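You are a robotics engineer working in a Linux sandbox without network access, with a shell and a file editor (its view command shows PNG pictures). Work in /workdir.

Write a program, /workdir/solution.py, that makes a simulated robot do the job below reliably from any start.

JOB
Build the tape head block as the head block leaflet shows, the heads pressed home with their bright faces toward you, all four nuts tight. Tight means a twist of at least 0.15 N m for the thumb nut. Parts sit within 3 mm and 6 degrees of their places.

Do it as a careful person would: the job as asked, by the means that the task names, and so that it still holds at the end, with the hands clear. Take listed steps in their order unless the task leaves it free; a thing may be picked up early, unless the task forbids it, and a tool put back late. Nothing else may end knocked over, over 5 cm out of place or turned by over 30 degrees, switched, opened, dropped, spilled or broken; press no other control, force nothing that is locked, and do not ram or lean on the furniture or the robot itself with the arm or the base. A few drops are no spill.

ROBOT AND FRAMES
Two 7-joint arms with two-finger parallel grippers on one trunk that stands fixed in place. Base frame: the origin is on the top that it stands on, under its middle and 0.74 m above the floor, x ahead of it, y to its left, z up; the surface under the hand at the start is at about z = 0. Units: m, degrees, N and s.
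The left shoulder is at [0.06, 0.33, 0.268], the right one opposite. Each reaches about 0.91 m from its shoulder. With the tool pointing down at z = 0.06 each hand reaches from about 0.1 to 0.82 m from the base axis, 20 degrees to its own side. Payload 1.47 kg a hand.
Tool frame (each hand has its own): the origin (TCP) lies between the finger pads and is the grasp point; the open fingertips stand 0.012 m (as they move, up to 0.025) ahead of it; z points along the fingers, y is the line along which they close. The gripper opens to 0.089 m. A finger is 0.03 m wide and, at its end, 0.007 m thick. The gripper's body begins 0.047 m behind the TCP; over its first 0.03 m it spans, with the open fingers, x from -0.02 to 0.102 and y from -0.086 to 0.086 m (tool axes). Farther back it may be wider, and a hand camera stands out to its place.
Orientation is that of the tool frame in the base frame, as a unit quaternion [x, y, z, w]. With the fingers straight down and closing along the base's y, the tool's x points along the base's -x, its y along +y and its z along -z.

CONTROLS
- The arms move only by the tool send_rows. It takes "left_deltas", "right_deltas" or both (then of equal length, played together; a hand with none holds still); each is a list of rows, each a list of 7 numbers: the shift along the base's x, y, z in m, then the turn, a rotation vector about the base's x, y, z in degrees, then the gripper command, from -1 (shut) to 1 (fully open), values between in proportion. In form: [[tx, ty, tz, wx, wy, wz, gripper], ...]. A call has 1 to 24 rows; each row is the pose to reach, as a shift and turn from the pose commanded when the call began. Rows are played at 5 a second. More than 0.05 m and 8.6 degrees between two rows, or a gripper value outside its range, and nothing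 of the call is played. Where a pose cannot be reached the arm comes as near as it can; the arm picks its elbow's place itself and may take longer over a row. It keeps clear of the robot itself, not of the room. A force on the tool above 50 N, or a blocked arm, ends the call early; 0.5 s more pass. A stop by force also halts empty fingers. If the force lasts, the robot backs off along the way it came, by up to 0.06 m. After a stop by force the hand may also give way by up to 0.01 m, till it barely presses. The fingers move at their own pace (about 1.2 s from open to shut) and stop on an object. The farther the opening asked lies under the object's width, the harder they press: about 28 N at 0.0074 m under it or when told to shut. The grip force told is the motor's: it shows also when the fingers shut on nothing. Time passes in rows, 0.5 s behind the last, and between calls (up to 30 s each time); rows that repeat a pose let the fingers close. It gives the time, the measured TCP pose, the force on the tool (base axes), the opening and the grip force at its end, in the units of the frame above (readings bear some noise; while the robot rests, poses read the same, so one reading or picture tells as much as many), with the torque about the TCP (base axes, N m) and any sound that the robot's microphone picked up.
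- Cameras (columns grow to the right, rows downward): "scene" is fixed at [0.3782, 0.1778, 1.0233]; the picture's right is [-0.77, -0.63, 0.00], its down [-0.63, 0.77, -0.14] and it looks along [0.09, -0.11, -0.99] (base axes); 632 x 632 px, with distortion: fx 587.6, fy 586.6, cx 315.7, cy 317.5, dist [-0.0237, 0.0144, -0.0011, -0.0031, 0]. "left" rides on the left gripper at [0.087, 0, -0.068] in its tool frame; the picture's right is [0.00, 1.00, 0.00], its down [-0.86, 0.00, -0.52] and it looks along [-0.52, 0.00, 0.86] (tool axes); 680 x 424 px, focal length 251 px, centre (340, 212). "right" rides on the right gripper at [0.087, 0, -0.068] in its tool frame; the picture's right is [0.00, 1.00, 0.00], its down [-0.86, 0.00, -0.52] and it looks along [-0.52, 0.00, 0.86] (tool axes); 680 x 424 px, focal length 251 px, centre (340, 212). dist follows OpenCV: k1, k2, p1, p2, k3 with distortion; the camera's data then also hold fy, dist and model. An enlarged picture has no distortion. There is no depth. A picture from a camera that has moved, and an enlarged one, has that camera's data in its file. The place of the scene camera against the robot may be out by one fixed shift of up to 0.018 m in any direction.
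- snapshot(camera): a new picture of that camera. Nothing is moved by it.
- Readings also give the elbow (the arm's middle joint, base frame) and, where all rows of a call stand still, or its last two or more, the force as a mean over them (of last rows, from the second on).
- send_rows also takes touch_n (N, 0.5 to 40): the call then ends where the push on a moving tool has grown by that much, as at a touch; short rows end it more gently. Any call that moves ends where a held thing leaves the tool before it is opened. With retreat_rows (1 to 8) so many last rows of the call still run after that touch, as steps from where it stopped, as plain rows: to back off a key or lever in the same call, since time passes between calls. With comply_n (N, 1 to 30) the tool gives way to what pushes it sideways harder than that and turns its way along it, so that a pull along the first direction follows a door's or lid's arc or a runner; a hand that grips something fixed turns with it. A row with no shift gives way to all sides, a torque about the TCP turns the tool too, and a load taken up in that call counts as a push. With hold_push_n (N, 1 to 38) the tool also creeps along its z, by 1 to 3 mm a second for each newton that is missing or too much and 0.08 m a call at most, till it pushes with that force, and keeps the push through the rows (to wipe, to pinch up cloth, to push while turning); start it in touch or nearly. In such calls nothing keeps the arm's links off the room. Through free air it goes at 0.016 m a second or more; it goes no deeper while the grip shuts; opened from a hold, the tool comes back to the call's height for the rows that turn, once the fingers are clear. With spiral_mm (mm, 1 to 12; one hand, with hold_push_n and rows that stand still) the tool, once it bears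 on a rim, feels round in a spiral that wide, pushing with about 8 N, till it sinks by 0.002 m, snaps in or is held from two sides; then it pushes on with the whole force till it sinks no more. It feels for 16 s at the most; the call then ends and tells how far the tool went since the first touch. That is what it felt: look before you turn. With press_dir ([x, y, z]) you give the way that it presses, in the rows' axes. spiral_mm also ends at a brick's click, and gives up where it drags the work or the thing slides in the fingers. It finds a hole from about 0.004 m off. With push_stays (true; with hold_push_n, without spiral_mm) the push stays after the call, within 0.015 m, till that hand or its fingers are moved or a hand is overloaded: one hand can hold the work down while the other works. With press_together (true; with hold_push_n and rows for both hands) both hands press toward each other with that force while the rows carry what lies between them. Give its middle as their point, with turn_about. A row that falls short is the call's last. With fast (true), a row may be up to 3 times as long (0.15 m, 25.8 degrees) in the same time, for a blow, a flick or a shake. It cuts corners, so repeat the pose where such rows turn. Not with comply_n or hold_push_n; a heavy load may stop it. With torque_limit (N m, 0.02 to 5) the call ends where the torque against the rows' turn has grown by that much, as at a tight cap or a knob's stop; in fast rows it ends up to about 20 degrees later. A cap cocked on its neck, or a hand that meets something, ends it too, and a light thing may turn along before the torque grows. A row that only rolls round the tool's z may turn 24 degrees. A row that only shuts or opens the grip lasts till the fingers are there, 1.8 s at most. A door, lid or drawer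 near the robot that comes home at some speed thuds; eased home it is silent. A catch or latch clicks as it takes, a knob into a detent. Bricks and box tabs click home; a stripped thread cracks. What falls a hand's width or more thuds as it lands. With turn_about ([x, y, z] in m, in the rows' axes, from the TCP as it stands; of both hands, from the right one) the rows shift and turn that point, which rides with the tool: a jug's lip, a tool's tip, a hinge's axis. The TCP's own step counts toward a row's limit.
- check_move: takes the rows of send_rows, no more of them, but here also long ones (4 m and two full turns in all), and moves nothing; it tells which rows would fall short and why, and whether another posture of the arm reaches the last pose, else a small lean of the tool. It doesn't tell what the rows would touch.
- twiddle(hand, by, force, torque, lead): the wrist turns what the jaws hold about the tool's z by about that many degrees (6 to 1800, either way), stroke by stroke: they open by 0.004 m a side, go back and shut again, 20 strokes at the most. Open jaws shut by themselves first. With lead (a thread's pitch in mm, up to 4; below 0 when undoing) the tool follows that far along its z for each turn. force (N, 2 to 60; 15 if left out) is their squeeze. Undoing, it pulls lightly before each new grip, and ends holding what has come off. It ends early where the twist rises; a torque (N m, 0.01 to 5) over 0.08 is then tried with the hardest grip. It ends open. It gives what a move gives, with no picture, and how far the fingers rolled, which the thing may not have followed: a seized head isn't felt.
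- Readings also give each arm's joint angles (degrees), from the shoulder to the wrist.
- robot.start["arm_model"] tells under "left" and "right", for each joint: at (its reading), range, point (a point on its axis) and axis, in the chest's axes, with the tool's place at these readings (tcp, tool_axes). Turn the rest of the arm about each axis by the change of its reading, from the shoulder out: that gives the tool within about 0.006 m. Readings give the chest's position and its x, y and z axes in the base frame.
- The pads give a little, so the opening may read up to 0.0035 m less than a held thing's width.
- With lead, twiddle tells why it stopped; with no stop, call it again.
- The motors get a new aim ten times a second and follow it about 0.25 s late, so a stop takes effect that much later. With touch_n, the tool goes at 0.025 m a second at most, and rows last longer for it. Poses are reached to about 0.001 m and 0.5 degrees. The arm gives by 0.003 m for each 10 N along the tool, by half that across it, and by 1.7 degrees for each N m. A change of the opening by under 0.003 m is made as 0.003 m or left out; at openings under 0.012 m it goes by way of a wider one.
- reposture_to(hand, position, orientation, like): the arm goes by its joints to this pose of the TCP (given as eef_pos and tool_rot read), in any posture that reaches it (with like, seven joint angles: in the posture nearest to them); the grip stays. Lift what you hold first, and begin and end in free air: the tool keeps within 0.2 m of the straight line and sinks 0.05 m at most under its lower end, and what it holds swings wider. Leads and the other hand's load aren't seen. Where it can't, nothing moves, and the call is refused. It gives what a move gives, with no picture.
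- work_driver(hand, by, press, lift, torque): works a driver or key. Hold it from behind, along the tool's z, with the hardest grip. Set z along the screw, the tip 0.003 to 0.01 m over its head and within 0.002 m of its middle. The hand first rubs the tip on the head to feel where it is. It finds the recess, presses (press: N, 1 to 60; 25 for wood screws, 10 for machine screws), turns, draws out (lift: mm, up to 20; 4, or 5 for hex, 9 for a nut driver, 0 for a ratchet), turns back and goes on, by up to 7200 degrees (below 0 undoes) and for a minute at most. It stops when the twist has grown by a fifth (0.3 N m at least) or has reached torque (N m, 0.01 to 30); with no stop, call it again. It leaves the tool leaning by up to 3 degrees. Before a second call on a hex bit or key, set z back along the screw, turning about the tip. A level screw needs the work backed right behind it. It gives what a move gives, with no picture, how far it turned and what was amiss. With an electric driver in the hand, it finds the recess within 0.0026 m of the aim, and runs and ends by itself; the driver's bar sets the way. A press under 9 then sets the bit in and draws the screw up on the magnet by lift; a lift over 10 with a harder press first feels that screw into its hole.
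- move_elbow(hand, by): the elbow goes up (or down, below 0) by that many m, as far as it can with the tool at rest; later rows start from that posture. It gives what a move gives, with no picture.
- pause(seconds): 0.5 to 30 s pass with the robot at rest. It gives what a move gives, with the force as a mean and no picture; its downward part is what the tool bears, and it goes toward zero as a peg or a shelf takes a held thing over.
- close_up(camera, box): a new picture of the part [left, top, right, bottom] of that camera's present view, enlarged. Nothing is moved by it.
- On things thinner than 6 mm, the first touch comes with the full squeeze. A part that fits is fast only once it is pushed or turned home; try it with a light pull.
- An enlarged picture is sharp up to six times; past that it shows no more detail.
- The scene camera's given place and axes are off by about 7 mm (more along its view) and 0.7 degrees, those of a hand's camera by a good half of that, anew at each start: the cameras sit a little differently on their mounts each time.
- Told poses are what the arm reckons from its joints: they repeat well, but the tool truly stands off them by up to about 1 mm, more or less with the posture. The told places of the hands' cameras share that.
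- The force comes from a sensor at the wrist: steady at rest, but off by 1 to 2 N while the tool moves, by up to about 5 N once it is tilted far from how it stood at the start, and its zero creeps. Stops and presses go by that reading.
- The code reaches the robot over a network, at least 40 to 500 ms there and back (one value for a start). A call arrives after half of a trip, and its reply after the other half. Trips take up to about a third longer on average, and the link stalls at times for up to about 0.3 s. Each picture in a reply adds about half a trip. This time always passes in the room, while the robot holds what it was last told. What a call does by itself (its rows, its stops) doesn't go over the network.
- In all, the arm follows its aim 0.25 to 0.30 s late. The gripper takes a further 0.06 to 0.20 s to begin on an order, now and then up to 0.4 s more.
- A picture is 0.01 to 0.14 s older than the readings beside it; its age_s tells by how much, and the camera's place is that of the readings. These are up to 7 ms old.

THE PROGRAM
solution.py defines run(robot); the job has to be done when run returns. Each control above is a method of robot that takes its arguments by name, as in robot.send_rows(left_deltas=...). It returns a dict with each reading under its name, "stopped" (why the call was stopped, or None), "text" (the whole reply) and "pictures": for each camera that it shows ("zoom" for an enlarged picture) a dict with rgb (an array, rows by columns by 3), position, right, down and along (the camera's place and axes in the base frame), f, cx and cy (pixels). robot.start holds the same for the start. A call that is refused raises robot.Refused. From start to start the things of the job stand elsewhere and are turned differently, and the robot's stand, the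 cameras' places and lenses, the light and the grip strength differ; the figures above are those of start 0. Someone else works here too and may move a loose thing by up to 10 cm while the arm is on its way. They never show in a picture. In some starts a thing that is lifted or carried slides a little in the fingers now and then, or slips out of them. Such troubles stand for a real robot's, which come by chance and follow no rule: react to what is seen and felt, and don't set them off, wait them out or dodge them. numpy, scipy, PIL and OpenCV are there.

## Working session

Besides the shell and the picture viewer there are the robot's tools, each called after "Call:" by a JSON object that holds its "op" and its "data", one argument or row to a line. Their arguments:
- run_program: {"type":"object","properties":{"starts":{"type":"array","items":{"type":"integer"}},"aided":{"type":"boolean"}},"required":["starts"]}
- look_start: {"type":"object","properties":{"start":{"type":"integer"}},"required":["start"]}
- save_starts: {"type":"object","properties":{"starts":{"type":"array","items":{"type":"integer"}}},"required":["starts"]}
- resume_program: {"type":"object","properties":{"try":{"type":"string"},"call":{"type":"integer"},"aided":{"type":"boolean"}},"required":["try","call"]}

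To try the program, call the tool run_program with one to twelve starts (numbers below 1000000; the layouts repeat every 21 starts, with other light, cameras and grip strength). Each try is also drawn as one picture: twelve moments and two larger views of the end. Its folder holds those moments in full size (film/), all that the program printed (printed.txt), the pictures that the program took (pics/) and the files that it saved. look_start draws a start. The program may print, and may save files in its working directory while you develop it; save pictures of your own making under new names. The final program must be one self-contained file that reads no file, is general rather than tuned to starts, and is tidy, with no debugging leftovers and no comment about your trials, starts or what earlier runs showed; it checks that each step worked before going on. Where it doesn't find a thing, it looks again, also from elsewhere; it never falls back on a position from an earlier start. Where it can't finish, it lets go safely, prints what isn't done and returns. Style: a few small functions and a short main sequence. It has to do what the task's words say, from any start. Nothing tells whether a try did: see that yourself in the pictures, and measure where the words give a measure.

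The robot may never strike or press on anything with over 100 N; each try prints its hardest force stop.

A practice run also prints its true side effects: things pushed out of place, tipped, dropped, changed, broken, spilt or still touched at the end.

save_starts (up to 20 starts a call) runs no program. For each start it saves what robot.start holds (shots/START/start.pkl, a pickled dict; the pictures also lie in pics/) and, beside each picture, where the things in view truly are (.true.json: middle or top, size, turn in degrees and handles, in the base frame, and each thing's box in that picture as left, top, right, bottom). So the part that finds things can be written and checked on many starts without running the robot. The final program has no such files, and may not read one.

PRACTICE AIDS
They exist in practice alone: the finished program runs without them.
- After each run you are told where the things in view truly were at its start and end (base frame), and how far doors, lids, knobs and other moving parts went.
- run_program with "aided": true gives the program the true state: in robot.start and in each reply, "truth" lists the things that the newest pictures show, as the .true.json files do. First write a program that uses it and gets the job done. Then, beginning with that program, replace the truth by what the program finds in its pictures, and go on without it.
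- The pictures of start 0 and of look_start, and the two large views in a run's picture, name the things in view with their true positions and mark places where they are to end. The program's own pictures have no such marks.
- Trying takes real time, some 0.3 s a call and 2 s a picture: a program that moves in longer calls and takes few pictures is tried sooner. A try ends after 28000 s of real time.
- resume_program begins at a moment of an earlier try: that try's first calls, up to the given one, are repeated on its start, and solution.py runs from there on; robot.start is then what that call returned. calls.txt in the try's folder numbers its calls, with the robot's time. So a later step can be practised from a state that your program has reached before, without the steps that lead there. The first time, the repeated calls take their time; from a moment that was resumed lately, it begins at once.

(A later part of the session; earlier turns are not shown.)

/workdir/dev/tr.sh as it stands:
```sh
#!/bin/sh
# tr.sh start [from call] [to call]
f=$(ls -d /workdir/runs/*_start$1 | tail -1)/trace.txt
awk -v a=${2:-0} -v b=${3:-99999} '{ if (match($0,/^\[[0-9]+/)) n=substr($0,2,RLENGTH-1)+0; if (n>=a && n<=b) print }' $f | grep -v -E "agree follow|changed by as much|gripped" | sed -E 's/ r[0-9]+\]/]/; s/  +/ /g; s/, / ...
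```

```bash
cd /workdir; dev/tr.sh 189 260 420 | head -40; cat dev/src/e_scene.py
```

```text
[270 759s] follow erase head [495.5,164.6,10.0] t90 y-105 err [-0.6,0.6,-0.0] true t90 y-105.0
[277 778s] short 5.3
[289 808s] see erase head [565.9,165.8,18.7] t0 y-32 err [-1.1,-0.2,-0.3] true t0 y-30.0 75 0.84
[289 808s] PICK erase head left cost -3.7 w22/22 tilt 0 camz -0.00 s -0 d 5.0 put None
[291 816s] follow erase head [565.8,165.6,18.7] t0 y-31 err [-1.2,-0.4,-0.3] true t0 y-30.0
[298 832s] lined [-0.0,-0.5] slide 0.0 true ([0.7,-0.9,0.0],0)
[300 836s] short 6.8
[301 851s] > {'hold_push_n': 10,'spiral_mm': 3} went: [-0.0015,0.0008,-0.0062] | heard: snap |  sank
[301 851s] entered [-0.8,0.6,0.1]
[302 853s] pushed [-0.1,-0.6,-2.7]
Trying again: the left hand did not get where it was sent.
[322 920s] stock missing ['erase head'] 14
Trying again: no erase head can be found.
[341 979s] stock missing ['erase head'] 14
Trying again: no erase head can be found.
[357 1029s] stock missing ['erase head'] 14
Trying again: no erase head can be found.
[377 1090s] stock missing ['erase head'] 14
Trying again: no erase head can be found.
[395 1147s] stock missing ['erase head'] 14
Trying again: no erase head can be found.
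cut off


# ---------------------------------------------------------------- parts and room

ASKEW = 8


def attitudes(ups, step):
    """Orientations with one of these directions of the part up, at every yaw."""
    return np.array([turn(Z, yaw) @ frame(up, (1, 1e-3, 1e-6)).T for up in ups for yaw in range(0, 360, step)])


def is_flat(T, degrees=3):
    return np.abs(T[..., 2, :3]).max(-1) > np.cos(np.radians(degrees))


def tipped(*degrees):
    return attitudes([(0, np.sin(a), np.cos(a)) for a in np.radians(degrees)], 12)


SPOOL, KNOB = tipped(0, 20, 35, 50, 70, 90), tipped(0, 20, 35, 50, 70, 90, 110, 130, 155, 180)
BOX = attitudes([v for v in product(range(-2, 3), repeat=3) if 0 in v and 2 in np.abs(v)], 12)


@dataclass(eq=False)
class Kind:
    """A sort of part. To fit it, the fingertips reach bite (mm) past its middle and push (N) it home;
    let go while leaning by lean (degrees) or less, it comes to stand upright."""
    name: str
    shape: Shape
    size: tuple
    attitudes: np.ndarray
    bite: float
    lean: float
    push: float = 10

    @property
    def round(self):
        return self.attitudes is SPOOL or self.attitudes is KNOB

    @property
    def yaws(self):
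        """Turns about its own axis after which the part looks the same."""
        return range(0, 360, 15) if self.round else (0,) if self.attitudes is BOX else (0, 180)

    def depth(self, T):
        """How far the part reaches below its origin in these poses."""
        return -(T[..., 2, :3] @ np.vstack(self.shape.corners).T).min(-1)

    def twist(self, A, B):
        """The angle between two poses, as far as it can be told on this part."""
        if not self.round:
            return norm(rotation_between(A, B), axis=-1)
        apart = angle(A[..., :3, 2], B[..., :3, 2])
        return np.minimum(apart, 180 - apart) if self.attitudes is SPOOL else apart


HEAD = head_shape()
ERASE, RECORD, PLAY = (Kind(name + " head", HEAD, (22, 20.8, 22), BOX, bite=5, lean=0, push=25)
                       for name in ("erase", "record", "play"))
SHIELD = Kind("hum shield", shield_shape(), (28, 26, 27), BOX, bite=6, lean=30, push=20)
GUIDE = Kind("tape guide", spool(9, 31, waist=6.5, flange=12), (18, 18, 31), SPOOL, bite=6, lean=15)
COLLAR = Kind("nylon collar", spool(9, 11.8, 3.4), (18, 18, 12), SPOOL, bite=3, lean=30)
IDLER = Kind("idler roller", spool(19, 16, waist=15.5, flange=4), (38, 38, 16), SPOOL, bite=6, lean=45)
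PINCH = Kind("pinch roller", spool(21, 15.8, hub=11), (42, 42, 16), SPOOL, bite=5, lean=45)
NUT = Kind("thumb nut", nut_shape(), (24.5, 24.5, 14), KNOB, bite=-1, lean=15)
COVER = Kind("head cover", cover_shape(), (38, 200, 8), attitudes([Z], 2)[:90], bite=2, lean=0)
SMALL = (ERASE, SHIELD, GUIDE, COLLAR, IDLER, PINCH, NUT)

# Upright blocks: x, y, half length, half width, corner radius, top; all but ROBOT in the plate's frame.
ROBOT = [(0, 0, 0, 0, 50, 170), (0, 0, 0, 0, 30, 1000), (60, 330, 0, 0, 70, 330), (60, -330, 0, 0, 70, 330)]
PINS = [(-84, 27, 0, 0, 3, 50), (84, 27, 0, 0, 3, 50), (-105, -31, 0, 0, 3, 39), (105, -31, 0, 0, 3, 39),
        (78, -31, 0, 0, 5, 34)]
GROUND = [(0, 0, 2000, 2000, 0, -30), (0, 55, 388, 139, 0, -20), (0, 0, 135, 60, 0, 0), (-235, -60, 73, 17, 0, -8),
          *[(384 * s, 55, 4, 140, 0, -8) for s in (1, -1)], *[(43 * s, 120, 4, 30, 0, -8) for s in (1, -1)]]


def blocks(T, rows):
    """Upright blocks in the base frame: x, y, half length, half width, corner radius, top, yaw."""
    rows = np.array(rows, float) * MM
    return np.column_stack([apply(T, rows[:, :3] * (1, 1, 0))[:, :2], rows[:, 2:5], rows[:, 5] + T[2, 3],
                            np.full(len(rows), np.arctan2(T[1, 0], T[0, 0]))])


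def beside(block, points):
    x, y, length, width, radius, _, yaw = block
    local = (points[..., 0] - x + 1j * (points[..., 1] - y)) * np.exp(-1j * yaw)
    a, b = np.abs(local.real) - length, np.abs(local.imag) - width
    return np.hypot(np.maximum(a, 0), np.maximum(b, 0)) + np.minimum(np.maximum(a, b), 0) - radius


def gap(obstacles, points, radii):
    """For each row of balls, the least distance to any block (up to 5 cm; below 0 inside one)."""
    least = np.full(len(points), 0.05)
    for block in obstacles:
        over = points[..., 2] - block[5]
        near = np.flatnonzero((over - radii).min(1) < least)
        aside, over = beside(block, points[near]), over[near]
        apart = np.hypot(np.maximum(aside, 0), np.maximum(over, 0)) + np.minimum(np.maximum(aside, over), 0)
        least[near] = np.minimum(least[near], (apart - radii).min(1))
    return least


def ball_gap(obstacles, poses, balls):
    return gap(obstacles, apply(poses, balls[:, :3]), balls[:, 3])


def ground(plate, point):
    """The spot on the bench, tray or plate under a point."""
    return np.r_[point[:2], max(block[5] for block in blocks(plate, GROUND) if beside(block, point) < 0)]


@dataclass(eq=False)
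class Thing:
    kind: Kind
    pose: np.ndarray
    score: float = 0
    share: float = 0

    @property
    def at(self):
        return self.pose[:3, 3]

    @property
    def sure(self):
        return self.score > 18 and self.share > 0.55

    def same_as(self, other):
        """Only the shield can share its place with another part."""
        return norm(self.at - other.at) < 0.01 and (self.kind is SHIELD) == (other.kind is SHIELD)

    def block(self):
        corners = apply(self.pose, np.vstack(self.kind.shape.corners))
        if self.kind.round and abs(self.pose[2, 2]) > 0.98:
            return [*self.at[:2], 0, 0, self.kind.size[0] / 2 * MM, corners[:, 2].max(), 0]
        middle, size, yaw = cv2.minAreaRect(corners[:, :2].astype(np.float32))
        return [*middle, size[0] / 2, size[1] / 2, 0, corners[:, 2].max(), np.radians(yaw)]


def blobs(view, plate, x, y, *half):
    """Places in a tile of the bench that differ from what lies along and across them."""
    steps = [np.arange(-h - 0.03, h + 0.03, 2 * MM) for h in half]
    grid = np.stack(np.meshgrid(x + steps[0], y + steps[1], -0.008), -1)[:, :, 0]
    points = apply(plate, grid.reshape(-1, 3))
    pixels = view.project(points).reshape(*grid.shape[:2], 2)
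    image = np.log(view.sample(pixels) + 15)
    odd = np.min([norm(image - ndimage.median_filter(image, size, mode="mirror"), axis=2)
                  for size in ((45, 1, 1), (1, 45, 1))], axis=0)
    odd = ndimage.gaussian_filter(np.tanh(odd / 0.4), 3)
    peaks = (odd == ndimage.maximum_filter(odd, 7)) & (odd > 0.3) & view.shows(pixels, 12)
    peaks &= (np.abs(grid[..., :2] - (x, y)) < np.add(half, 0.004)).all(-1)
    return [ground(plate, point) for point in points[peaks.ravel()]]


def guesses(kind, spot, views, offsets, count):
    """The likeliest ways, all different, in which a part of this kind may rest near a spot."""
    poses, found = kind.attitudes.copy(), []
    poses[:, :3, 3] = spot + np.outer(kind.depth(poses), Z)
    poses, scores = search(kind.shape, poses, views, offsets)
    scores -= ASKEW * ~is_flat(poses)
    for _ in range(count):
        found.append(Thing(kind, poses[scores.argmax()], scores.max()))
        scores[kind.twist(poses, found[-1].pose) < 25] = -np.inf
    return found


def settle(kind, T, views, rise, tilt):
    """A resting part's pose fitted to the views; a head that lies can also roll on its curved face."""
    roll = 8 if kind.shape is HEAD and abs(T[2, 2]) < 0.5 else tilt
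    return fit(kind.shape, T, views, (3, 3, rise, roll, tilt, 6), (1.5, 1.5, 1, 0.6, 0.4), frame(Z, T[:3, 2] + 1e-3))


def refined(thing, views):
    kind, flat = thing.kind, is_flat(thing.pose, 0.5)
    T = settle(kind, thing.pose, views, 3, 0.05 if flat else 8)
    score, share = agreement(kind.shape, T, views)
    if kind.shape is HEAD:
        red, green, _ = np.mean([view.colour(HEAD, T) for view in views], axis=0)
        kind = RECORD if red > 1.35 * green + 15 else PLAY if green > 1.1 * red + 5 else ERASE
    return Thing(kind, T, score - ASKEW * ~(flat | is_flat(T)), share)


def recognise(kinds, spot, views, offsets, count):
    """The likeliest thing that rests near a spot."""
    rough = [thing for kind in kinds for thing in guesses(kind, spot, views, offsets, count)]
    rough = sorted(rough, key=lambda thing: -thing.score)[:count]
    return max((refined(thing, views) for thing in rough), key=lambda thing: thing.score)
```

```bash
cd /workdir; cat dev/src/a_geom.py dev/src/b_shapes.py dev/src/c_view.py
```

```text
"""Builds the tape head block with two arms and their hand cameras.

Every part is found by fitting its edges to camera pictures. A part that lies badly or far
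away is first stood upright on the bench; each one is then taken from above, measured in the
fingers, lined up with its place on the plate, put home by feel and checked by sight.
Poses are 4 x 4 matrices in metres; drawings of shapes are in millimetres.
"""
from collections import Counter
from contextlib import suppress
from dataclasses import dataclass, replace
from functools import cache, cached_property
from itertools import product

import cv2
import numpy as np
from numpy.linalg import inv, norm
from scipy import ndimage, sparse
from scipy.spatial.distance import cdist
from scipy.spatial.transform import Rotation

MM = 1e-3
X, Y, Z = np.eye(3)


class Trouble(Exception):
    """A step did not work and may be tried again."""


# ---------------------------------------------------------------- geometry

def unit(v):
    return np.asarray(v, float) / norm(v, axis=-1, keepdims=True)


def shift(p):
    T = np.eye(4)
    T[:3, 3] = p
    return T


def pose(R, p=(0, 0, 0)):
    T = shift(p)
    T[:3, :3] = R[:3, :3]
    return T


def turn(axis, degrees):
    return pose(Rotation.from_rotvec(unit(axis) * degrees, degrees=True).as_matrix())


def nudge(x):
    return pose(Rotation.from_rotvec(x[3:6]).as_matrix(), x[:3])


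def frame(z, x):
    """The rotation with this z axis and with its x axis as near to x as can be."""
    y = unit(np.cross(z, x))
    return pose(np.column_stack([np.cross(y, unit(z)), y, unit(z)]))


def apply(T, points):
    """Points moved by one pose, or by each of a stack of poses."""
    points = np.asarray(points, float)
    return points @ np.swapaxes(T[..., :3, :3], -1, -2) + (T[:3, 3] if T.ndim == 2 else T[:, None, :3, 3])


def rotation_between(A, B):
    """The rotation vector, in base axes and degrees, that takes pose A to pose B."""
    return Rotation.from_matrix(B[..., :3, :3] @ np.swapaxes(A[..., :3, :3], -1, -2)).as_rotvec(degrees=True)


def angle(a, b):
    return np.degrees(np.arccos(np.clip((unit(a) * unit(b)).sum(-1), -1, 1)))


def distance(A, B):
    return norm(A[..., :3, 3] - B[..., :3, 3], axis=-1)


def raised(T, height):
    return shift(height * Z) @ T


def line(A, B, step=0.03):
    """Poses on the straight way from A to B, without A."""
    way, spin = (B - A)[:3, 3], rotation_between(A, B)
    count = int(max(1, np.ceil(norm(way) / step - 1e-6), np.ceil(norm(spin) / 8)))
    return [pose(nudge(np.r_[0, 0, 0, np.radians(spin) * t]) @ A, A[:3, 3] + way * t)
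            for t in np.arange(1, count + 1) / count]


def pointing_down(yaw, tilt=0):
    """Tool orientation: the camera's side faces yaw, and the fingers lean that way by tilt."""
    return turn(Z, yaw) @ turn(Y, -tilt) @ frame(-Z, X)


# ---------------------------------------------------------------- shapes

def circle(r, corners=40, x=0, y=0):
    a = np.arange(corners) * 2 * np.pi / corners
    return np.column_stack([x + r * np.cos(a), y + r * np.sin(a)])


def rectangle(width, depth, x=0, y=0):
    return np.array([(-1, -1), (1, -1), (1, 1), (-1, 1)]) * (width / 2, depth / 2) + (x, y)


def bowed(width, front, back, radius):
    """A rectangle whose front side is an arc."""
    a = np.linspace(-1, 1, 9) * np.arcsin(width / 2 / radius)
    arc = np.column_stack([radius * np.sin(a), front + radius * (1 - np.cos(a))])
    return np.vstack([arc, [(width / 2, back), (-width / 2, back)]])


class Shape:
    """Convex prisms and flat marks, kept as short pieces of edge for matching with pictures."""

    def __init__(self, step=2.0):
        self.step, self.edges, self.hollow = step, np.zeros((0, 14)), np.zeros((0, 3))
        self.solids, self.corners = [], []

    def edge(self, a, b, left, right, sharp=True):
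        """Adds rows of: middle, direction, the normals of both faces, sharpness, length."""
        count = max(1, int(norm(b - a) / self.step + 0.4))
        self.edges = np.vstack([self.edges] + [
            np.r_[(a + (b - a) * (i + 0.5) / count) * MM, unit(b - a), left, right, sharp, norm(b - a) / count]
            for i in range(count)])

    def mark(self, outline, z, facing=Z):
        points = np.column_stack([outline, np.broadcast_to(z, len(outline))])
        for a, b in zip(points, np.roll(points, -1, 0)):
            self.edge(a, b, facing, facing)
        return self

    def solid(self, outline, low, high):
        points = np.column_stack([outline, np.zeros(len(outline))])
        normals = unit(np.cross(np.roll(points, -1, 0) - points, Z))
        self.solids.append((np.vstack([normals, Z, -Z]), np.r_[(normals * points).sum(1), high, -low] * MM))
        self.corners.append(np.vstack([points + low * Z, points + high * Z]) * MM)
        return points, normals

    def prism(self, outline, low, high):
        points, normals = self.solid(outline, low, high)
        for a, b, n, before in zip(points, np.roll(points, -1, 0), normals, np.roll(normals, 1, 0)):
            self.edge(a + high * Z, b + high * Z, n, Z)
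            self.edge(a + low * Z, b + low * Z, n, -Z)
            self.edge(a + low * Z, a + high * Z, n, before, sharp=n @ before < 0.9)
        return self

    def hides(self, points, eye):
        hidden = np.zeros(len(points), bool)
        for normals, offsets in self.solids:
            slope = (eye - points) @ normals.T + 1e-12
            t = (offsets - 0.15 * MM - points @ normals.T) / slope
            hidden |= np.where(slope < 0, t, 0).max(1, initial=0) < np.where(slope > 0, t, 1).min(1)
        return hidden

    def seen_from(self, eye):
        """The visible edge pieces with their apparent lengths, shared out where pieces coincide."""
        ray = eye - self.edges[:, :3]
        left, right = (self.edges[:, 6:9] * ray).sum(1) > 0, (self.edges[:, 9:12] * ray).sum(1) > 0
        edges = self.edges[np.where(self.edges[:, 12] > 0, left | right, left ^ right)]
        edges = edges[~self.hides(edges[:, :3], eye)]
        spots, runs = np.cross(edges[:, :3], unit(eye)) / MM, np.cross(edges[:, 3:6], unit(eye))
        crowd = np.exp(-cdist(spots, spots, "sqeuclidean") / 3) * np.abs(runs @ runs.T) @ edges[:, 13] / 3.07
        slant = norm(runs, axis=1)
        edges[:, 13] *= slant / np.maximum(1, crowd / (slant + 1e-6))
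        return edges

    @cache
    def seen_along(self, direction):
        return self.seen_from(0.3 * unit(direction))


def spool(radius, height, bore=3.3, waist=None, flange=0, hub=None):
    shape, top = Shape(), height / 2
    if waist:
        shape.prism(circle(radius), top - flange, top).prism(circle(radius), -top, flange - top)
        shape.prism(circle(waist), flange - top, top - flange)
    else:
        shape.prism(circle(radius), -top, top)
    for side, ring in product((1, -1), [circle(bore, 16)] + ([circle(hub, 32)] if hub else [])):
        shape.mark(ring, side * top, side * Z)
    return shape


def nut_shape():
    shape = Shape().prism(circle(12.2), -3, 7).prism(circle(6.7, 24), -7, -3)
    return shape.mark(circle(2.8, 16), 7).mark(circle(2.8, 16), -7, -Z)


def head_shape():
    shape = Shape().prism(bowed(21.8, -10.3, 10.3, 15), -11, 11)
    return shape.prism(rectangle(14.6, 7.6, 0, 2.4), -19, -11).prism(bowed(16.3, -10.55, -6.5, 15), -7, 11.1)


def shield_shape():
    shape, (w, d, h), t = Shape(), (14, 13, 13.5), 1.7
    for outline, low in ((rectangle(2 * w, 2 * d), h - t), (rectangle(2 * w, t, 0, d - t / 2), -h),
                         (rectangle(t, 2 * d, w - t / 2), -h), (rectangle(t, 2 * d, t / 2 - w), -h)):
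        shape.solid(outline, low, h)
    for s in (1, -1):
        for a, b, left, right in (
                ((w, -d, h), (w, d, h), X, Z), ((w, -d, -h), (w, d, -h), X, -Z),
                ((w, d, -h), (w, d, h), X, Y), ((w, -d, -h), (w, -d, h), X, -Y),
                ((0, d, h), (w, d, h), Y, Z), ((0, -d, h), (w, -d, h), -Y, Z), ((0, d, -h), (w, d, -h), Y, -Z),
                ((w - t, -d, -h), (w - t, -d, h - t), -X, -Y), ((0, -d, h - t), (w - t, -d, h - t), -Z, -Y),
                ((w - t, -d, -h), (w - t, d - t, -h), -X, -Z), ((0, d - t, -h), (w - t, d - t, -h), -Y, -Z),
                ((w, -d, h - t), (w, d, h - t), X, X), ((0, d, h - t), (w, d, h - t), Y, Y),
                ((w - t, d, -h), (w - t, d, h - t), Y, Y)):
            shape.edge(*(np.array(v) * (s, 1, 1) for v in (a, b, left, right)))
    shape.hollow = np.array(list(product((-8, 0, 8), (-2, 3, 8), (-10, -5, 0, 5)))) * MM
    return shape


def cover_shape():
    shape = Shape(3).prism(rectangle(37.7, 199.4), -4, 4).mark(rectangle(6.4, 120.3), 4.4)
    for y, side in product((84, -84), (1, -1)):
        shape.mark(circle(3.8, 12, 0, y), 4 * side, side * Z)
    return shape


def plate_shape():
    """Seen from the front, x runs to the right and y to the back; z = 0 is the top face."""
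    shape = Shape(3).mark(rectangle(268.7, 119.4), 0).mark(rectangle(69.5, 11.55, 0, -47.15), 0.5)
    for x in (-44, 0, 44):
        shape.mark(rectangle(25.15, 5, x, 5.85), 0.5)
    return shape


PLATE = plate_shape()
LEAFLET = Shape(6).mark(rectangle(420, 125, 0, 62.5), (0, 0, 266, 266), unit((0, -266, 125)))


# ---------------------------------------------------------------- pictures

BINS, BORDER, CHANCE = 8, 40, 0.4


def contrast(step, brightness):
    return np.tanh(step / (6 + 0.1 * brightness))


class View:
    """A picture with its camera's pose, and the means to compare shapes with it."""

    def __init__(self, picture, told, camera, focus, blockers=()):
        self.told, self.camera, self.focus, self.blockers = told, camera, focus, list(blockers)
        self.f, self.centre = picture["f"], np.array([picture["cx"], picture["cy"]]) - 0.5
        self.image = cv2.GaussianBlur(picture["rgb"].astype(np.float32), (0, 0), 0.8)
        self.size = np.array(self.image.shape[1::-1])

    @property
    def eye(self):
        return self.camera[:3, 3]

    def project(self, points, camera=None):
        local = apply(inv(self.camera if camera is None else camera), points)
        return self.f * local[..., :2] / local[..., 2:] + self.centre

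    def scale(self, point):
        """Pixels to a millimetre at that point."""
        return self.f * MM / ((point - self.eye) @ self.camera[:3, 2])

    def shows(self, pixels, margin=3):
        return ((pixels > margin) & (pixels < self.size - 1 - margin)).all(-1)

    def sample(self, pixels):
        pixels = pixels.astype(np.float32)
        return cv2.remap(self.image, pixels[..., 0], pixels[..., 1], cv2.INTER_LINEAR,
                         borderMode=cv2.BORDER_REPLICATE)

    def colour(self, shape, T):
        """The mean red, green and blue of the shape's body."""
        hull = cv2.convexHull(self.project(apply(T, shape.corners[0] * 0.8)).clip(0, self.size - 1).astype(np.int32))
        return self.image[cv2.fillConvexPoly(np.zeros(self.image.shape[:2], np.uint8), hull, 1) > 0].mean(0)

    def gloom(self, shape, T):
        """A score for how dark the shape's hollow is, where it can be seen."""
        points = shape.hollow[~shape.hides(shape.hollow, apply(inv(T), self.eye))]
        light = self.sample(self.project(apply(T, points))[None]).mean(2) if len(points) else np.zeros(0)
        return 3 * np.clip(np.log(0.25 * np.median(self.image[::8, ::8]) / (light + 1)), -1, 1).sum()

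    def outline(self, shape, T):
        """The shape's visible edge pieces: points, pixels, picture normals, apparent lengths."""
        edges = shape.seen_from(apply(inv(T), self.eye))
        points = apply(T, edges[:, :3])
        pixels = self.project(points)
        along = self.project(points + 0.1 * MM * edges[:, 3:6] @ T[:3, :3].T) - pixels + 1e-9
        keep = self.shows(pixels)
        for blocker, place in self.blockers:
            keep &= ~blocker.hides(apply(inv(place), points), apply(inv(place), self.eye))
        return edges[keep, :3], pixels[keep], unit(along[keep])[:, ::-1] * (-1, 1), edges[keep, 13]

    def match(self, shape, T, reach):
        """For each visible edge piece: the best picture edge within reach (mm), its merit, its length."""
        points, pixels, normals, lengths = self.outline(shape, T)
        if not len(points):
            return points, pixels, normals, lengths, lengths
        reach = max(1.3, reach * self.scale(T[:3, 3]))
        steps = np.arange(-int(reach) - 3, int(reach) + 4)
        lines = pixels[:, None] + steps[:, None] * normals[:, None]
        profile = sum(self.sample(lines + side * normals[:, None, ::-1] * (1, -1)) for side in (-2, 0, 2)) / 3
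        slope = norm(profile[:, 2:] - profile[:, :-2], axis=2)
        peaks = (slope[:, 1:-1] >= slope[:, :-2]) & (slope[:, 1:-1] > slope[:, 2:])
        merit = peaks * contrast(slope[:, 1:-1], profile[:, 2:-2].mean(2)) * np.exp(-0.7 * (steps[2:-2] / reach) ** 2)
        rows, best = np.arange(len(points)), merit.argmax(1)
        a, b, c = (slope[rows, best + i] for i in range(3))
        offset = steps[best + 2] + np.clip(0.5 * (a - c) / np.minimum(a - 2 * b + c, -1e-6), -0.5, 0.5)
        return points, pixels + offset[:, None] * normals, normals, merit[rows, best], lengths

    @cached_property
    def edge_maps(self):
        """Coarse maps of edge evidence, one for each edge direction, and their cell size in pixels."""
        shrink = max(1.0, 0.5 * self.scale(self.focus))
        image = cv2.resize(self.image, None, fx=1 / shrink, fy=1 / shrink, interpolation=cv2.INTER_AREA)
        gx, gy = (cv2.Sobel(image, cv2.CV_32F, dx, 1 - dx) / 4 for dx in (1, 0))
        tensor = ((gx + 1j * gy) ** 2).sum(2)
        step, heading = np.sqrt(np.abs(tensor)), np.angle(tensor) / 2
        strength = contrast(step, image.mean(2)) * (step > 0.8 * cv2.dilate(step, np.ones((3, 3))))
        maps = [cv2.dilate(strength * np.cos(heading - k * np.pi / BINS) ** 8, np.ones((3, 3))) for k in range(BINS)]
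        maps = [cv2.resize(cv2.GaussianBlur(m, (0, 0), 0.8), None, fx=0.5, fy=0.5, interpolation=cv2.INTER_AREA)
                for m in maps]
        return np.pad(np.array(maps) - CHANCE, [(0, 0)] + [(BORDER, BORDER)] * 2), 2 * shrink

    def evidence(self, shape, poses, offsets):
        """A rough score, in mm of edge borne out, for each pose moved by each offset."""
        (maps, cell), middle = self.edge_maps, poses[0, :3, 3]
        eyes = np.einsum("nji,nj->ni", poses[:, :3, :3], self.eye - poses[:, :3, 3])
        seen = [shape.seen_along(tuple(d)) for d in np.rint(7 * unit(eyes)).tolist()]
        edges, rows = np.vstack(seen), np.repeat(np.arange(len(poses)), [len(s) for s in seen])
        points, tangents = np.einsum("nij,nkj->kni", poses[rows, :3, :3], edges[:, :6].reshape(-1, 2, 3))
        pixels = self.project(points + poses[rows, :3, 3])
        along = self.project(points + poses[rows, :3, 3] + MM * tangents) - pixels
        bins = np.rint(np.arctan2(along[:, 0], -along[:, 1]) * BINS / np.pi).astype(int) % BINS
        u, v = np.rint((pixels + 0.5) / cell - 0.5 + BORDER).astype(int).T
        cells, columns = np.unique(np.ravel_multi_index((bins, v, u), maps.shape, mode="clip"), return_inverse=True)
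        moves = np.rint((self.project(middle + offsets) - self.project(middle)) / cell) @ (1, maps.shape[2])
        moves, which = np.unique(moves.astype(int), return_inverse=True)
        table = sparse.csr_matrix((edges[:, 13].astype(np.float32), (rows, columns)), (len(poses), len(cells)))
        return (table @ maps.take(cells[:, None] + moves, mode="clip"))[:, which]


def lattice(reach, step, heights=(0,)):
    """Offsets on a grid given in mm."""
    line = np.arange(-int(reach / step), int(reach / step) + 1) * step
    return np.array(list(product(line, line, heights))) * MM


def search(shape, poses, views, offsets):
    """Each pose at its best offset, and its rough score there."""
    scores = sum(view.evidence(shape, poses, offsets) for view in views) / len(views)
    poses = poses.copy()
    poses[:, :3, 3] += offsets[scores.argmax(1)]
    return poses, scores.max(1)


def robust_step(errors, matches, spread, scale, drift=0):
    """A Gauss-Newton step that shrugs off stray edges; spread limits how far unknowns drift."""
    count, weights = len(spread), np.concatenate([m[3] * m[4] / 2 for m in matches])
    start = errors(np.zeros(count))
    J = np.column_stack([(errors(1e-5 * e) - start) / 1e-5 for e in np.eye(count)])
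    x, stiffness = np.zeros(count), np.asarray(spread) ** -2.0
    for _ in range(5):
        w = weights / (1 + ((start + J @ x) / scale) ** 2) ** 2
        x = -np.linalg.solve(J.T @ (J * w[:, None]) + np.diag(stiffness), J.T @ (w * start) + stiffness * drift)
    return x


def edge_errors(views, matches, T, cameras):
    return np.concatenate([((view.project(apply(T, points), camera) - pixels) * normals).sum(1)
                           for view, camera, (points, pixels, normals, *_) in zip(views, cameras, matches)])


def fit(shape, T, views, spread=(3, 3, 3, 5, 5, 5), reaches=(1.5, 1, 0.6, 0.4), axes=np.eye(4)):
    """The pose near T that suits the views; spread (mm, degrees) is taken along the given axes."""
    spread = np.r_[np.multiply(spread[:3], MM), np.radians(spread[3:])]
    drift = np.zeros(6)
    for reach in reaches:
        matches, pivot = [view.match(shape, T, reach) for view in views], pose(axes, T[:3, 3])
        rest = inv(pivot) @ T
        x = robust_step(lambda x: edge_errors(views, matches, pivot @ nudge(x) @ rest, [None] * len(views)),
                        matches, spread, max(1, 0.5 * reach * views[0].scale(T[:3, 3])), drift)
        T, drift = pivot @ nudge(x) @ rest, drift + x
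    return T


def agreement(shape, T, views):
    """How much of the shape's edge the views bear out: in mm above chance, and as a share."""
    poses = [fit(shape, T, [view], (0.5, 0.5, 0.5, 0.2, 0.2, 0.2), (0.8, 0.5)) for view in views]
    merit, lengths = np.hstack([view.match(shape, own, 0.5)[3:] for view, own in zip(views, poses)])
    score = (merit - CHANCE) @ lengths + sum(view.gloom(shape, T) for view in views)
    return score / len(views), merit @ lengths / (lengths.sum() + 1)


def find(shape, T, views, reach, swing, heights=(0,)):
    """The pose of a large level thing within reach (mm) and swing (degrees) of T."""
    for reach, step, yaws in ((reach, 4, np.arange(-swing, swing, 2)), (20, 2, range(-4, 5)), (8, 1, (-1, 0, 1))):
        found = [search(shape, T[None] @ turn(Z, yaw), views, lattice(reach, step, heights)) for yaw in yaws]
        T, heights = max(found, key=lambda pair: pair[1][0])[0][0], np.divide(heights, 3)
    return fit(shape, T, views, (5, 5, 2, 0.01, 0.01, 2), (3, 2, 1))


def fit_plate(view, guess):
    """The plate's pose in one view, from a guess that may be out by a centimetre or two."""
    for reach in (24, 8, 3):
        ray = unit(guess[:3, 3] - view.eye) * MM
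        poses = np.array([shift(depth * ray) @ guess @ turn(Z, yaw)
                          for depth, yaw in product(range(-16, 17, 2), np.arange(-3, 3.1, 0.6))])
        poses, scores = search(PLATE, poses, [view], lattice(reach, 1))
        guess = poses[scores.argmax()]
    return fit(PLATE, guess, [view], (5, 5, 5, 1, 1, 1), (1.5, 1.5, 1, 1, 0.5))


def fit_mount(views, plate):
    """The camera's error on its mount and the plate's pose, from views of the plate."""
    error, matches = np.eye(4), [view.match(PLATE, fit_plate(view, plate), 0.6) for view in views]
    for scale in (30, 10, 4, 2, 1, 1):
        x = robust_step(lambda x: edge_errors(views, matches, plate @ nudge(x[6:]),
                                              [view.told @ error @ nudge(x) for view in views]),
                        matches, [0.01] * 3 + [0.01] * 3 + [0.02] * 3 + [0.001, 0.001, 0.05], scale)
        error, plate = error @ nudge(x), plate @ nudge(x[6:])
    return error, plate
```

```bash
cd /workdir; cat dev/src/d_arm.py dev/src/f_room.py dev/src/g_grasp.py
```

```text
# ---------------------------------------------------------------- arms

MOUNT = shift((0.087, 0, -0.068)) @ frame((-0.518, 0, 0.855), Y)
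FOCAL, PICTURE, FULL_WIDTH = 251.4, np.array([680, 424]), 0.089


def fingertips(width):
    """How far the fingertips stand ahead of the tool's origin at this opening."""
    return 0.025 - 0.013 * (np.maximum(width - 0.010, 0) / 0.079) ** 2


def finger_shape(width):
    tip, shape = fingertips(width) / MM, Shape()
    for side in (1, -1):
        shape.solid(rectangle(32, 9, 0, side * (width / MM / 2 + 4)), tip - 60, tip + 1)
        shape.solid(rectangle(32, 16, 0, side * (width / MM / 2 + 8)), tip - 60, tip - 16)
    return shape


def hand_balls(width, opening):
    """Balls (x, y, z, radius; tool's frame) for all that the hand sweeps between two openings."""
    tip, inner, outer = fingertips(width) / MM, width / MM / 2, opening / MM / 2
    half = np.array([*product(np.linspace(-15, 15, 5), (inner, outer + 6.5), (tip, tip - 8), [0]),
                     *product((-15, -5, 5, 15), (inner, outer + 14), (tip - 17, tip - 30), [0]),
                     *product((-6, 6), (outer + 8, outer + 30), (-40, -65), [15]),
                     (0, 25, -72, 28), (0, 25, -105, 32), (0, 64, -72, 20), (0, 58, -95, 24)])
    middle = [(0, 0, -150, 45), (0, 0, -200, 48), (55, 0, -80, 18), (92, 0, -74, 22)]
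    return np.vstack([half, half * (1, -1, 1, 1), middle]) * MM


class Arm:
    """One arm with its hand camera. Poses are kept in the frame that the cameras agree on."""

    def __init__(self, robot, name, side):
        self.robot, self.name, self.side = robot, name, side
        model = robot.start["arm_model"][name]
        chest = pose(np.array(robot.start["chest axes"]).T, robot.start["chest position"])
        self.axes, self.pivots = unit(np.array(model["axis"]) @ chest[:3, :3].T), apply(chest, model["point"])
        self.zero, self.limits = np.array(model["at"]), np.array(model["range"])
        self.home = chest @ shift(model["tcp"]) @ frame(model["tool_axes"][2], model["tool_axes"][0])
        self.rest = shift(self.pivots[0] + (0.16, 0.05 * side, 0.15)) @ pointing_down(0)
        self.opening, self.load = FULL_WIDTH, None
        self.mount_error, self.offset, self.bias = np.eye(4), np.zeros(3), np.zeros(3)
        self.read(robot.start)
        self.aim = self.tool.copy()

    def read(self, reply):
        R = Rotation.from_quat(reply[self.name + "_tool_rot"]).as_matrix()
        self.tool = pose(R, np.add(reply[self.name + "_eef_pos"], self.bias))
        self.joints, self.width = np.array(reply[self.name + "_joint angles"]), reply[self.name + "_width"]
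        return reply

    def balls(self):
        """Balls for the hand as it is, and for what it holds."""
        balls = hand_balls(min(self.width, self.opening), max(self.width, self.opening))
        if self.load is None:
            return balls
        points = apply(self.load.pose, self.load.kind.shape.edges[::7, :3])
        return np.vstack([balls, np.column_stack([points, np.full(len(points), 2 * MM)])])

    def chain(self, joints):
        """For rows of joint angles: the tool's poses, and a point and the axis of each joint."""
        T, pivots, axes = np.tile(np.eye(4), (len(joints), 1, 1)), [], []
        for pivot, axis, change in zip(self.pivots, self.axes, (joints - self.zero).T):
            pivots.append(T[:, :3, :3] @ pivot + T[:, :3, 3])
            axes.append(T[:, :3, :3] @ axis)
            step = np.tile(np.eye(4), (len(joints), 1, 1))
            step[:, :3, :3] = Rotation.from_rotvec(np.outer(change, axis), degrees=True).as_matrix()
            step[:, :3, 3] = pivot - step[:, :3, :3] @ pivot
            T = T @ step
        return T @ self.home, np.stack(pivots, 1), np.stack(axes, 1)

    def solve(self, goals):
        """Joint angles with the elbow up for each goal, and the degrees they have to spare."""
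        out = goals[:, :3, 3] - 0.25 * goals[:, :3, 2] - self.pivots[0]
        joints = np.tile([0.0, 20, 0, 90, 0, 60, 0], (len(goals), 1))
        joints[:, 0] = self.axes[0, 2] * np.degrees(np.arctan2(out[:, 1], out[:, 0]))
        T, _, axes = self.chain(joints)
        roll = Rotation.from_rotvec(rotation_between(T, goals), degrees=True).as_quat()
        joints[:, 6] = np.degrees(2 * np.arctan((roll[:, :3] * axes[:, 6]).sum(1) / (roll[:, 3] + 1e-12)))
        for _ in range(20):
            T, pivots, axes = self.chain(joints)
            error = np.hstack([goals[:, :3, 3] - T[:, :3, 3], 0.3 * np.radians(rotation_between(T, goals))])
            J = np.concatenate([np.cross(axes, T[:, None, :3, 3] - pivots), 0.3 * axes], 2)
            J[:, 2] = 0
            step = (J @ np.linalg.solve(J.transpose(0, 2, 1) @ J + 1e-4 * np.eye(6), error[..., None]))[..., 0]
            joints += np.degrees(step / np.maximum(1, np.abs(step).max(1, keepdims=True) / 0.3))
            joints[:, 6] = (joints[:, 6] + 180) % 360 - 180
        spare = np.column_stack([joints - self.limits[:, 0] - 12, self.limits[:, 1] - 12 - joints, joints[:, 3] - 34])
        return joints, np.where(norm(error, axis=1) < 0.5 * MM, spare.min(1), -90)

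    def links(self, joints):
        """Points along the arm, for rows of joint angles."""
        pivots, t = self.chain(joints)[1], np.linspace(0, 1, 6)[:, None]
        return np.hstack([pivots[:, [a]] * (1 - t) + pivots[:, [b]] * t for a, b in ((1, 2), (3, 4), (4, 6))])[:, 3:]

    def through(self, stations):
        """Rows of joint angles that lead through the stations in steps short enough to play."""
        rows = [stations[:1]]
        for a, b in zip(stations, stations[1:]):
            T = self.chain(np.linspace(a, b, 21))[0]
            steps = np.r_[distance(T[1:], T[:-1]) / 0.04, norm(rotation_between(T[1:], T[:-1]), axis=1) / 7.5]
            rows.append(np.linspace(a, b, int(20 * steps.max()) + 2)[1:])
        return np.vstack(rows)

    def raise_elbow(self):
        """The arm lets its elbow drift as it moves; this brings it back up, where the plans expect it."""
        planned, actual = self.chain(np.vstack([self.solve(self.tool[None])[0], self.joints]))[1][:, 3]
        if norm(planned - actual) > 0.04:
            self.read(self.robot.move_elbow(hand=self.name, by=0.2))

    def play(self, path, **options):
        """Follows a list of poses; returns why it was stopped, or None."""
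        for start in range(0, len(path), 20):
            poses = path[start:start + 20]
            rows = [[*(T - self.aim)[:3, 3], *rotation_between(self.aim, T), 2 * self.opening / FULL_WIDTH - 1]
                    for T in poses]
            reply = self.read(self.robot.send_rows(**{self.name + "_deltas": np.array(rows).tolist()}, **options))
            self.aim = self.tool.copy() if reply["stopped"] or "hold_push_n" in options else poses[-1].copy()
            if reply["stopped"]:
                return reply["stopped"]
        return None

    def move(self, goal, step=0.03, **options):
        return self.play(line(self.aim, goal, step), **options)

    def rise(self, height):
        return self.move(raised(self.aim, height))

    def grip(self, opening):
        self.opening = float(np.clip(opening, 0, FULL_WIDTH))
        self.play([self.aim] * 2)

    def twiddle(self, **how):
        """Turns what is between the jaws, and leaves them open; returns why it stopped, or None."""
        reply = self.read(self.robot.twiddle(hand=self.name, **how))
        self.aim, self.opening, self.load = self.tool.copy(), self.width, None
        return reply["stopped"]

    def look(self, points, margin=0.0):
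        """An enlarged view of the points; it also tells where the tool truly stands."""
        points = np.reshape(points, (-1, 3))
        local = apply(inv(self.tool @ MOUNT @ self.mount_error), points)
        depths = np.maximum(local[:, 2:], 0.02)
        pixels = FOCAL * local[:, :2] / depths + PICTURE / 2
        span = np.ptp(pixels, axis=0) + 2 * margin * FOCAL / depths.mean()
        half = PICTURE / 2 * np.clip((span / PICTURE).max(), 1 / 6, 1)
        middle = np.clip((pixels.min(0) + pixels.max(0)) / 2, half, PICTURE - half)
        box = np.r_[middle - half, middle + half].round().astype(int).tolist()
        picture = self.robot.close_up(camera=self.name, box=box)["pictures"]["zoom"]
        told = shift(picture["position"] + self.offset) @ frame(picture["along"], picture["right"])
        tool = told @ inv(MOUNT)
        self.bias = self.bias + (tool - self.tool)[:3, 3]
        self.tool, self.aim = tool, tool.copy()
        return View(picture, told, told @ self.mount_error, points.mean(0), [(finger_shape(self.width), tool)])


def looking(spot, yaw, tilt, above=0, away=0.25):
    """The tool's pose that shows a spot from so far away, so many degrees above the picture's middle."""
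    return shift(spot) @ pointing_down(yaw, tilt) @ pose(MOUNT) @ shift(-away * turn(X, above)[:3, 2]) @ inv(MOUNT)


class Room:
    """What is known of the bench: the plate, the leaflet, and the parts, loose or fitted."""

    def __init__(self):
        self.plate, self.leaflet, self.loose, self.fitted = None, None, [], []

    def furniture(self, arm):
        """The fixed blocks, and one for the other arm at rest. What has not been seen yet counts as tall."""
        robot = blocks(np.eye(4), ROBOT + [(170, -380 * arm.side, 90, 0, 90, 900)])
        if self.plate is None:
            return np.vstack([robot, blocks(np.eye(4), [(0, 0, 2000, 2000, 0, 280)])])
        steps = [(0, 95 + 3.9 * i, 215, 98 - 3.9 * i, 0, 16.7 * (i + 1)) for i in range(16)]
        return np.vstack([robot, blocks(self.plate, GROUND + PINS), blocks(self.leaflet, steps)])

    def obstacles(self, arm, but=None):
        return np.vstack([self.furniture(arm)] + [t.block() for t in self.loose + self.fitted if t is not but])

    def taken(self, spot):
        return any(beside(thing.block(), spot) < 0.006 for thing in self.loose + self.fitted)

    def arm_gap(self, arm, joints):
        return gap(self.furniture(arm), arm.links(joints), 0.055)

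    def reach(self, arm, goals):
        """The degrees that the joints have to spare at each goal; below 0 where the arm cannot go."""
        joints, spare = arm.solve(goals)
        return np.where(self.arm_gap(arm, joints) > 0, spare, -1)

    def travel(self, arm, goal):
        """Takes the hand to the goal: up as far as needed, across with room to spare, and down."""
        lifts, balls, obstacles = np.array([0, 0.03, 0.06, 0.1, 0.16, 0.25]), arm.balls(), self.obstacles(arm)
        firsts, lasts = (np.array([raised(T, lift) for lift in lifts]) for T in (arm.aim, goal))
        starts, (ends, spare) = arm.solve(firsts)[0], arm.solve(lasts)
        starts[:, 6] += 360 * np.rint((arm.joints[6] - starts[:, 6]) / 360)
        hub = arm.solve(shift(arm.pivots[0] + (0.35, -0.22 * arm.side, 0.06))[None] @ pointing_down(0))[0]
        ways = product(([], list(hub)), np.flatnonzero(distance(arm.chain(starts)[0], firsts) < 2 * MM),
                       np.flatnonzero(spare > -5))
        most, path = 0.002, None
        for via, i, j in sorted(ways, key=lambda way: 0.25 * len(way[0]) + lifts[way[1]] + lifts[way[2]]):
            joints = arm.through([starts[i], *via, ends[j]])
            across = arm.chain(joints)[0]
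            free = min(ball_gap(obstacles, across, balls).min(), self.arm_gap(arm, joints).min() + 0.012)
            if free > most:
                most, path = free, [*line(arm.aim, firsts[i]), *across[1:-1], lasts[j], *line(lasts[j], goal)]
            if free > 0.015:
                break
        if path is None:
            raise Trouble(f"there is no free way for the {arm.name} hand")
        stride = 20 if arm.side > 0 else 5
        for start in range(0, len(path), stride):
            arm.raise_elbow()
            if stopped := arm.play(path[start:start + stride]):
                raise Trouble(stopped)
        if distance(arm.tool, goal) > 0.008:
            raise Trouble(f"the {arm.name} hand did not get where it was sent")

    def viewpoints(self, arm, points, count, slant=40, away=0.19):
        """Tool poses that show the points above the fingers at about that slant, from as many sides as can be."""
        spot = np.mean(points, axis=0)
        options = list(product(range(0, 360, 30), (-15, 0, 15, 30, 45), (0, 16), (away, away + 0.06, away + 0.13)))
        goals = np.array([looking(spot, *option) for option in options])
        rays, (_, tilts, aboves, ranges) = (goals @ MOUNT)[:, :3, 3] - spot, np.transpose(options)
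        sight, obstacles = spot + rays[:, None] * np.linspace(0.2, 1, 17)[:, None], self.obstacles(arm)
        good = (self.reach(arm, goals) > 3) & (ball_gap(obstacles, goals, arm.balls()) > 0.025)
        local = apply(inv(goals @ MOUNT), points)
        good &= (np.abs(local[..., 1] / local[..., 2] + 0.27) < 0.54).all(1)
        cost = 10 * ranges + np.abs(tilts) / 100 + aboves * away / 8 + np.abs(angle(rays, Z) - slant) / 12
        cost = np.where(good, cost + 300 * np.maximum(0, 0.01 - gap(obstacles, sight, 0)), np.inf)
        if not good.any():
            raise Trouble("no view of the place can be had")
        for _ in range(count):
            best = cost.argmin()
            yield goals[best]
            cost += 4 * np.exp(-angle(rays, rays[best]) / 25)


# ---------------------------------------------------------------- grasps

PLAY_ROOM, HOVER = 0.009, 0.045
HEAD_STANCE = 3.5  # degrees: a head let go leaning forward by this much settles back on its narrow foot
TILTS = np.arange(-45, 61, 15)
LEANS = np.array([turn(Y, a) for a in range(0, 360, 15)])


@dataclass
class Grasp:
    """A way to take a thing: the tool's pose in the part before the jaws close, and the part's in the tool after.

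    With a tilt it is to be set down so on the bench; with none it can go on the plate.
    """
    cost: float
    approach: np.ndarray
    hold: np.ndarray
    width: float
    opening: float
    tilt: float | None
    thing: Thing
    arm: Arm = None


def jaw_lines(thing):
    """Frames in the part whose y is a line that the jaws can close along."""
    if not thing.kind.round:
        return [turn(Z, a) for a in range(0, 360, 90)] + [turn(X, 90), turn(X, -90)]
    up = thing.pose[2, :3]
    if abs(up[2]) > 0.99:
        return [turn(Z, a) for a in range(0, 360, 15)]
    level = turn(Z, np.degrees(np.arctan2(up[1], up[0])))
    return [level, level @ turn(Z, 180), level @ turn(X, 90), level @ turn(X, -90)]


def contact(kind, side):
    """The part's width along the y of that frame, and points where both pads can bear on it."""
    corners = np.vstack(kind.shape.corners) @ side[:3, :3]
    low, high = corners[:, 1].min(), corners[:, 1].max()
    ends = corners[corners[:, 1] < low + 0.4 * MM], corners[corners[:, 1] > high - 0.4 * MM]
    box = np.clip([np.max([end.min(0) for end in ends], 0), np.min([end.max(0) for end in ends], 0)], -0.016, 0.016)
    x, _, z = np.linspace(*box, 8).T
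    return high - low, np.array(list(product(x, [(low + high) / 2], z)))


def holds(thing, side):
    """The part's poses in jaws that close along one line, its width there, their cost, and which suit fitting."""
    kind, (width, patch) = thing.kind, contact(thing.kind, side)
    tip, options = fingertips(width), list(product({-3, 0, 2.5, 5, 8, kind.bite}, (0, -4, 4, -8, 8, -12, 12)))
    places = [shift((aside * MM, patch[0, 1], depth * MM - tip)) for depth, aside in options]
    poses = inv(side @ LEANS[:, None] @ np.array(places)).reshape(-1, 4, 4)
    depth, aside = np.tile(options, (len(LEANS), 1)).T
    patch = apply(poses @ side, patch)
    padded = ((np.abs(patch[..., 0]) < 0.014) & (patch[..., 2] < tip - MM)).mean(1)
    square = (poses[:, 2, 2] < -0.99) & (depth == kind.bite) & (aside == 0)
    square &= thing.pose[2, 2] > 0.995 and (kind.round or abs(side[0, 1]) > 0.9)
    return poses, width, np.where(padded > 0.3, 10 * (1 - padded) ** 2 + (aside / 10) ** 2, np.inf), square


def settings(kind, poses, balls):
    """For each way of holding the part: the best tilt for setting it down, and what that costs."""
    tools = np.array([pointing_down(0, tilt) for tilt in TILTS])
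    parts = tools[:, None] @ poses
    lean = angle(parts[..., 2, :3], Z)
    lean = np.minimum(lean, 180 - lean) if kind.attitudes is SPOOL else lean
    lying = np.abs(lean - 90) < 1 if kind.round else is_flat(parts, 1)
    cost = np.select([lean < kind.lean + 1, lean > 179, lying], [lean / 20, 16, 8], np.inf)
    hand = (apply(tools, balls[:, :3])[..., 2] - balls[:, 3]).min(1)
    fall = (parts[..., 2, 3] - kind.depth(parts) - hand[:, None]) / MM
    cost += np.where(fall < (3 if kind.lean else -1), np.maximum(0, fall + 2) / 3, np.inf) + (TILTS[:, None] / 70) ** 2
    return TILTS[cost.argmin(0)], cost.min(0)


def way_out(tools):
    """The steepest way up that runs between the jaws."""
    jaws = tools[..., :3, 1]
    return unit(Z - jaws * jaws[..., 2:])


def grasps(thing, obstacles, to_fit):
    """All grasps that leave the hand room; in some the closing jaws turn the part a little."""
    upright = thing.kind.round and thing.pose[2, 2] > 0.99
    for side, twist in product(jaw_lines(thing), (0,) if upright else (0, 12, -12, 24, -24)):
        poses, width, cost, square = holds(thing, side)
        turned = inv(pose(thing.pose)) @ turn(Z, twist) @ pose(thing.pose)
        opening = contact(thing.kind, turned @ side)[0] + PLAY_ROOM
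        tools, balls = thing.pose @ turned @ inv(poses), hand_balls(width, opening)
        (tilts, setting), square = settings(thing.kind, poses, balls), square & (to_fit and not twist)
        cost = np.where(square, -4, cost + setting) + 2 * (1 + tools[:, 2, 2]) + abs(twist) / 3
        keep = np.flatnonzero(np.isfinite(cost) & (tools[:, 2, 2] < -0.45) & (np.abs(tools[:, 2, 1]) < 0.55))
        for i, free in zip(keep, ball_gap(obstacles, tools[keep], balls) / MM):
            if free > 0.5 and opening < 0.07:
                yield Grasp(cost[i] + 4 / (free + 0.5), turned @ inv(poses[i]), poses[i], width, opening,
                            None if square[i] else tilts[i], thing)


def best_grasp(room, arms, things, to_fit, whim):
    """The best grasp of any of these things, or None. After a failure, whim makes for another choice."""
    found = [grasp for thing in things for grasp in grasps(thing, room.obstacles(arms[0], thing), to_fit)]
    for grasp in found:
        grasp.cost += whim * np.random.random()
    best, found = None, sorted(found, key=lambda grasp: grasp.cost)
    for start, arm in product(range(0, len(found), 300), arms):
        options = found[start:start + 300]
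        if best and best.cost < options[0].cost:
            break
        tools = np.array([grasp.thing.pose @ grasp.approach for grasp in options])
        spare = np.minimum(room.reach(arm, tools), room.reach(arm, raised(tools, 2 * HOVER)) + 4)
        cost = np.where(spare > 0, 3 * np.exp(-np.abs(spare) / 8) + 2 * (arm is not arms[0]), np.inf)
        cost += [grasp.cost for grasp in options]
        if cost.min() < (best.cost if best else np.inf):
            best = replace(options[cost.argmin()], cost=cost.min(), arm=arm)
    return best


def bench_goal(room, arm, tilt, shoulder):
    """The tool's pose that sets its load down on the free bench; one that lies has its top to that shoulder."""
    part, goals = pose(pointing_down(0, tilt) @ arm.load.pose), []
    if arm.load.kind.shape is HEAD and part[2, 2] > 0.99:
        part = part @ turn(X, HEAD_STANCE)
    for x, y, yaw in product((-0.1, -0.03, 0.04, 0.11), (-0.17, -0.23), range(0, 360, 15)):
        spot = apply(room.plate, (x, y, arm.load.kind.depth(part) - 0.03))
        goals.append(shift(spot) @ turn(Z, yaw) @ part @ inv(arm.load.pose))
    goals, obstacles = np.array(goals), room.obstacles(arm)
    parts, obstacles = goals @ arm.load.pose, obstacles[obstacles[:, 5] > room.plate[2, 3] - 0.028]
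    free = np.minimum(ball_gap(obstacles, goals, arm.balls()), gap(obstacles, parts[:, None, :3, 3], 0.015))
    spare = np.minimum(room.reach(arm, goals), room.reach(arm, raised(goals, 2 * HOVER)))
    cost = -100 * free - np.minimum(spare, 30) / 10 + 3 * distance(goals, arm.tool)
    cost -= 4 * (parts[:, :2, 2] * unit(shoulder[:2] - parts[:, :2, 3])).sum(1)
    cost[(free < 0.005) | (spare < 0)] = np.inf
    if np.isinf(cost.min()):
        raise Trouble("there is no free place on the bench")
    return goals[cost.argmin()]


def seat_yaw(room, arm, seat):
    """How the load is best turned on its seat, for the fingers to have room and the wrist to be easy."""
    yaws = arm.load.kind.yaws
    goals = np.array([seat @ turn(Z, yaw) @ inv(arm.load.pose) for yaw in yaws])
    free = ball_gap(room.obstacles(arm), goals, hand_balls(arm.width, arm.width + PLAY_ROOM))
    return yaws[np.argmax(np.minimum(free / MM, 6) + np.minimum(room.reach(arm, goals), 50) / 10)]
```

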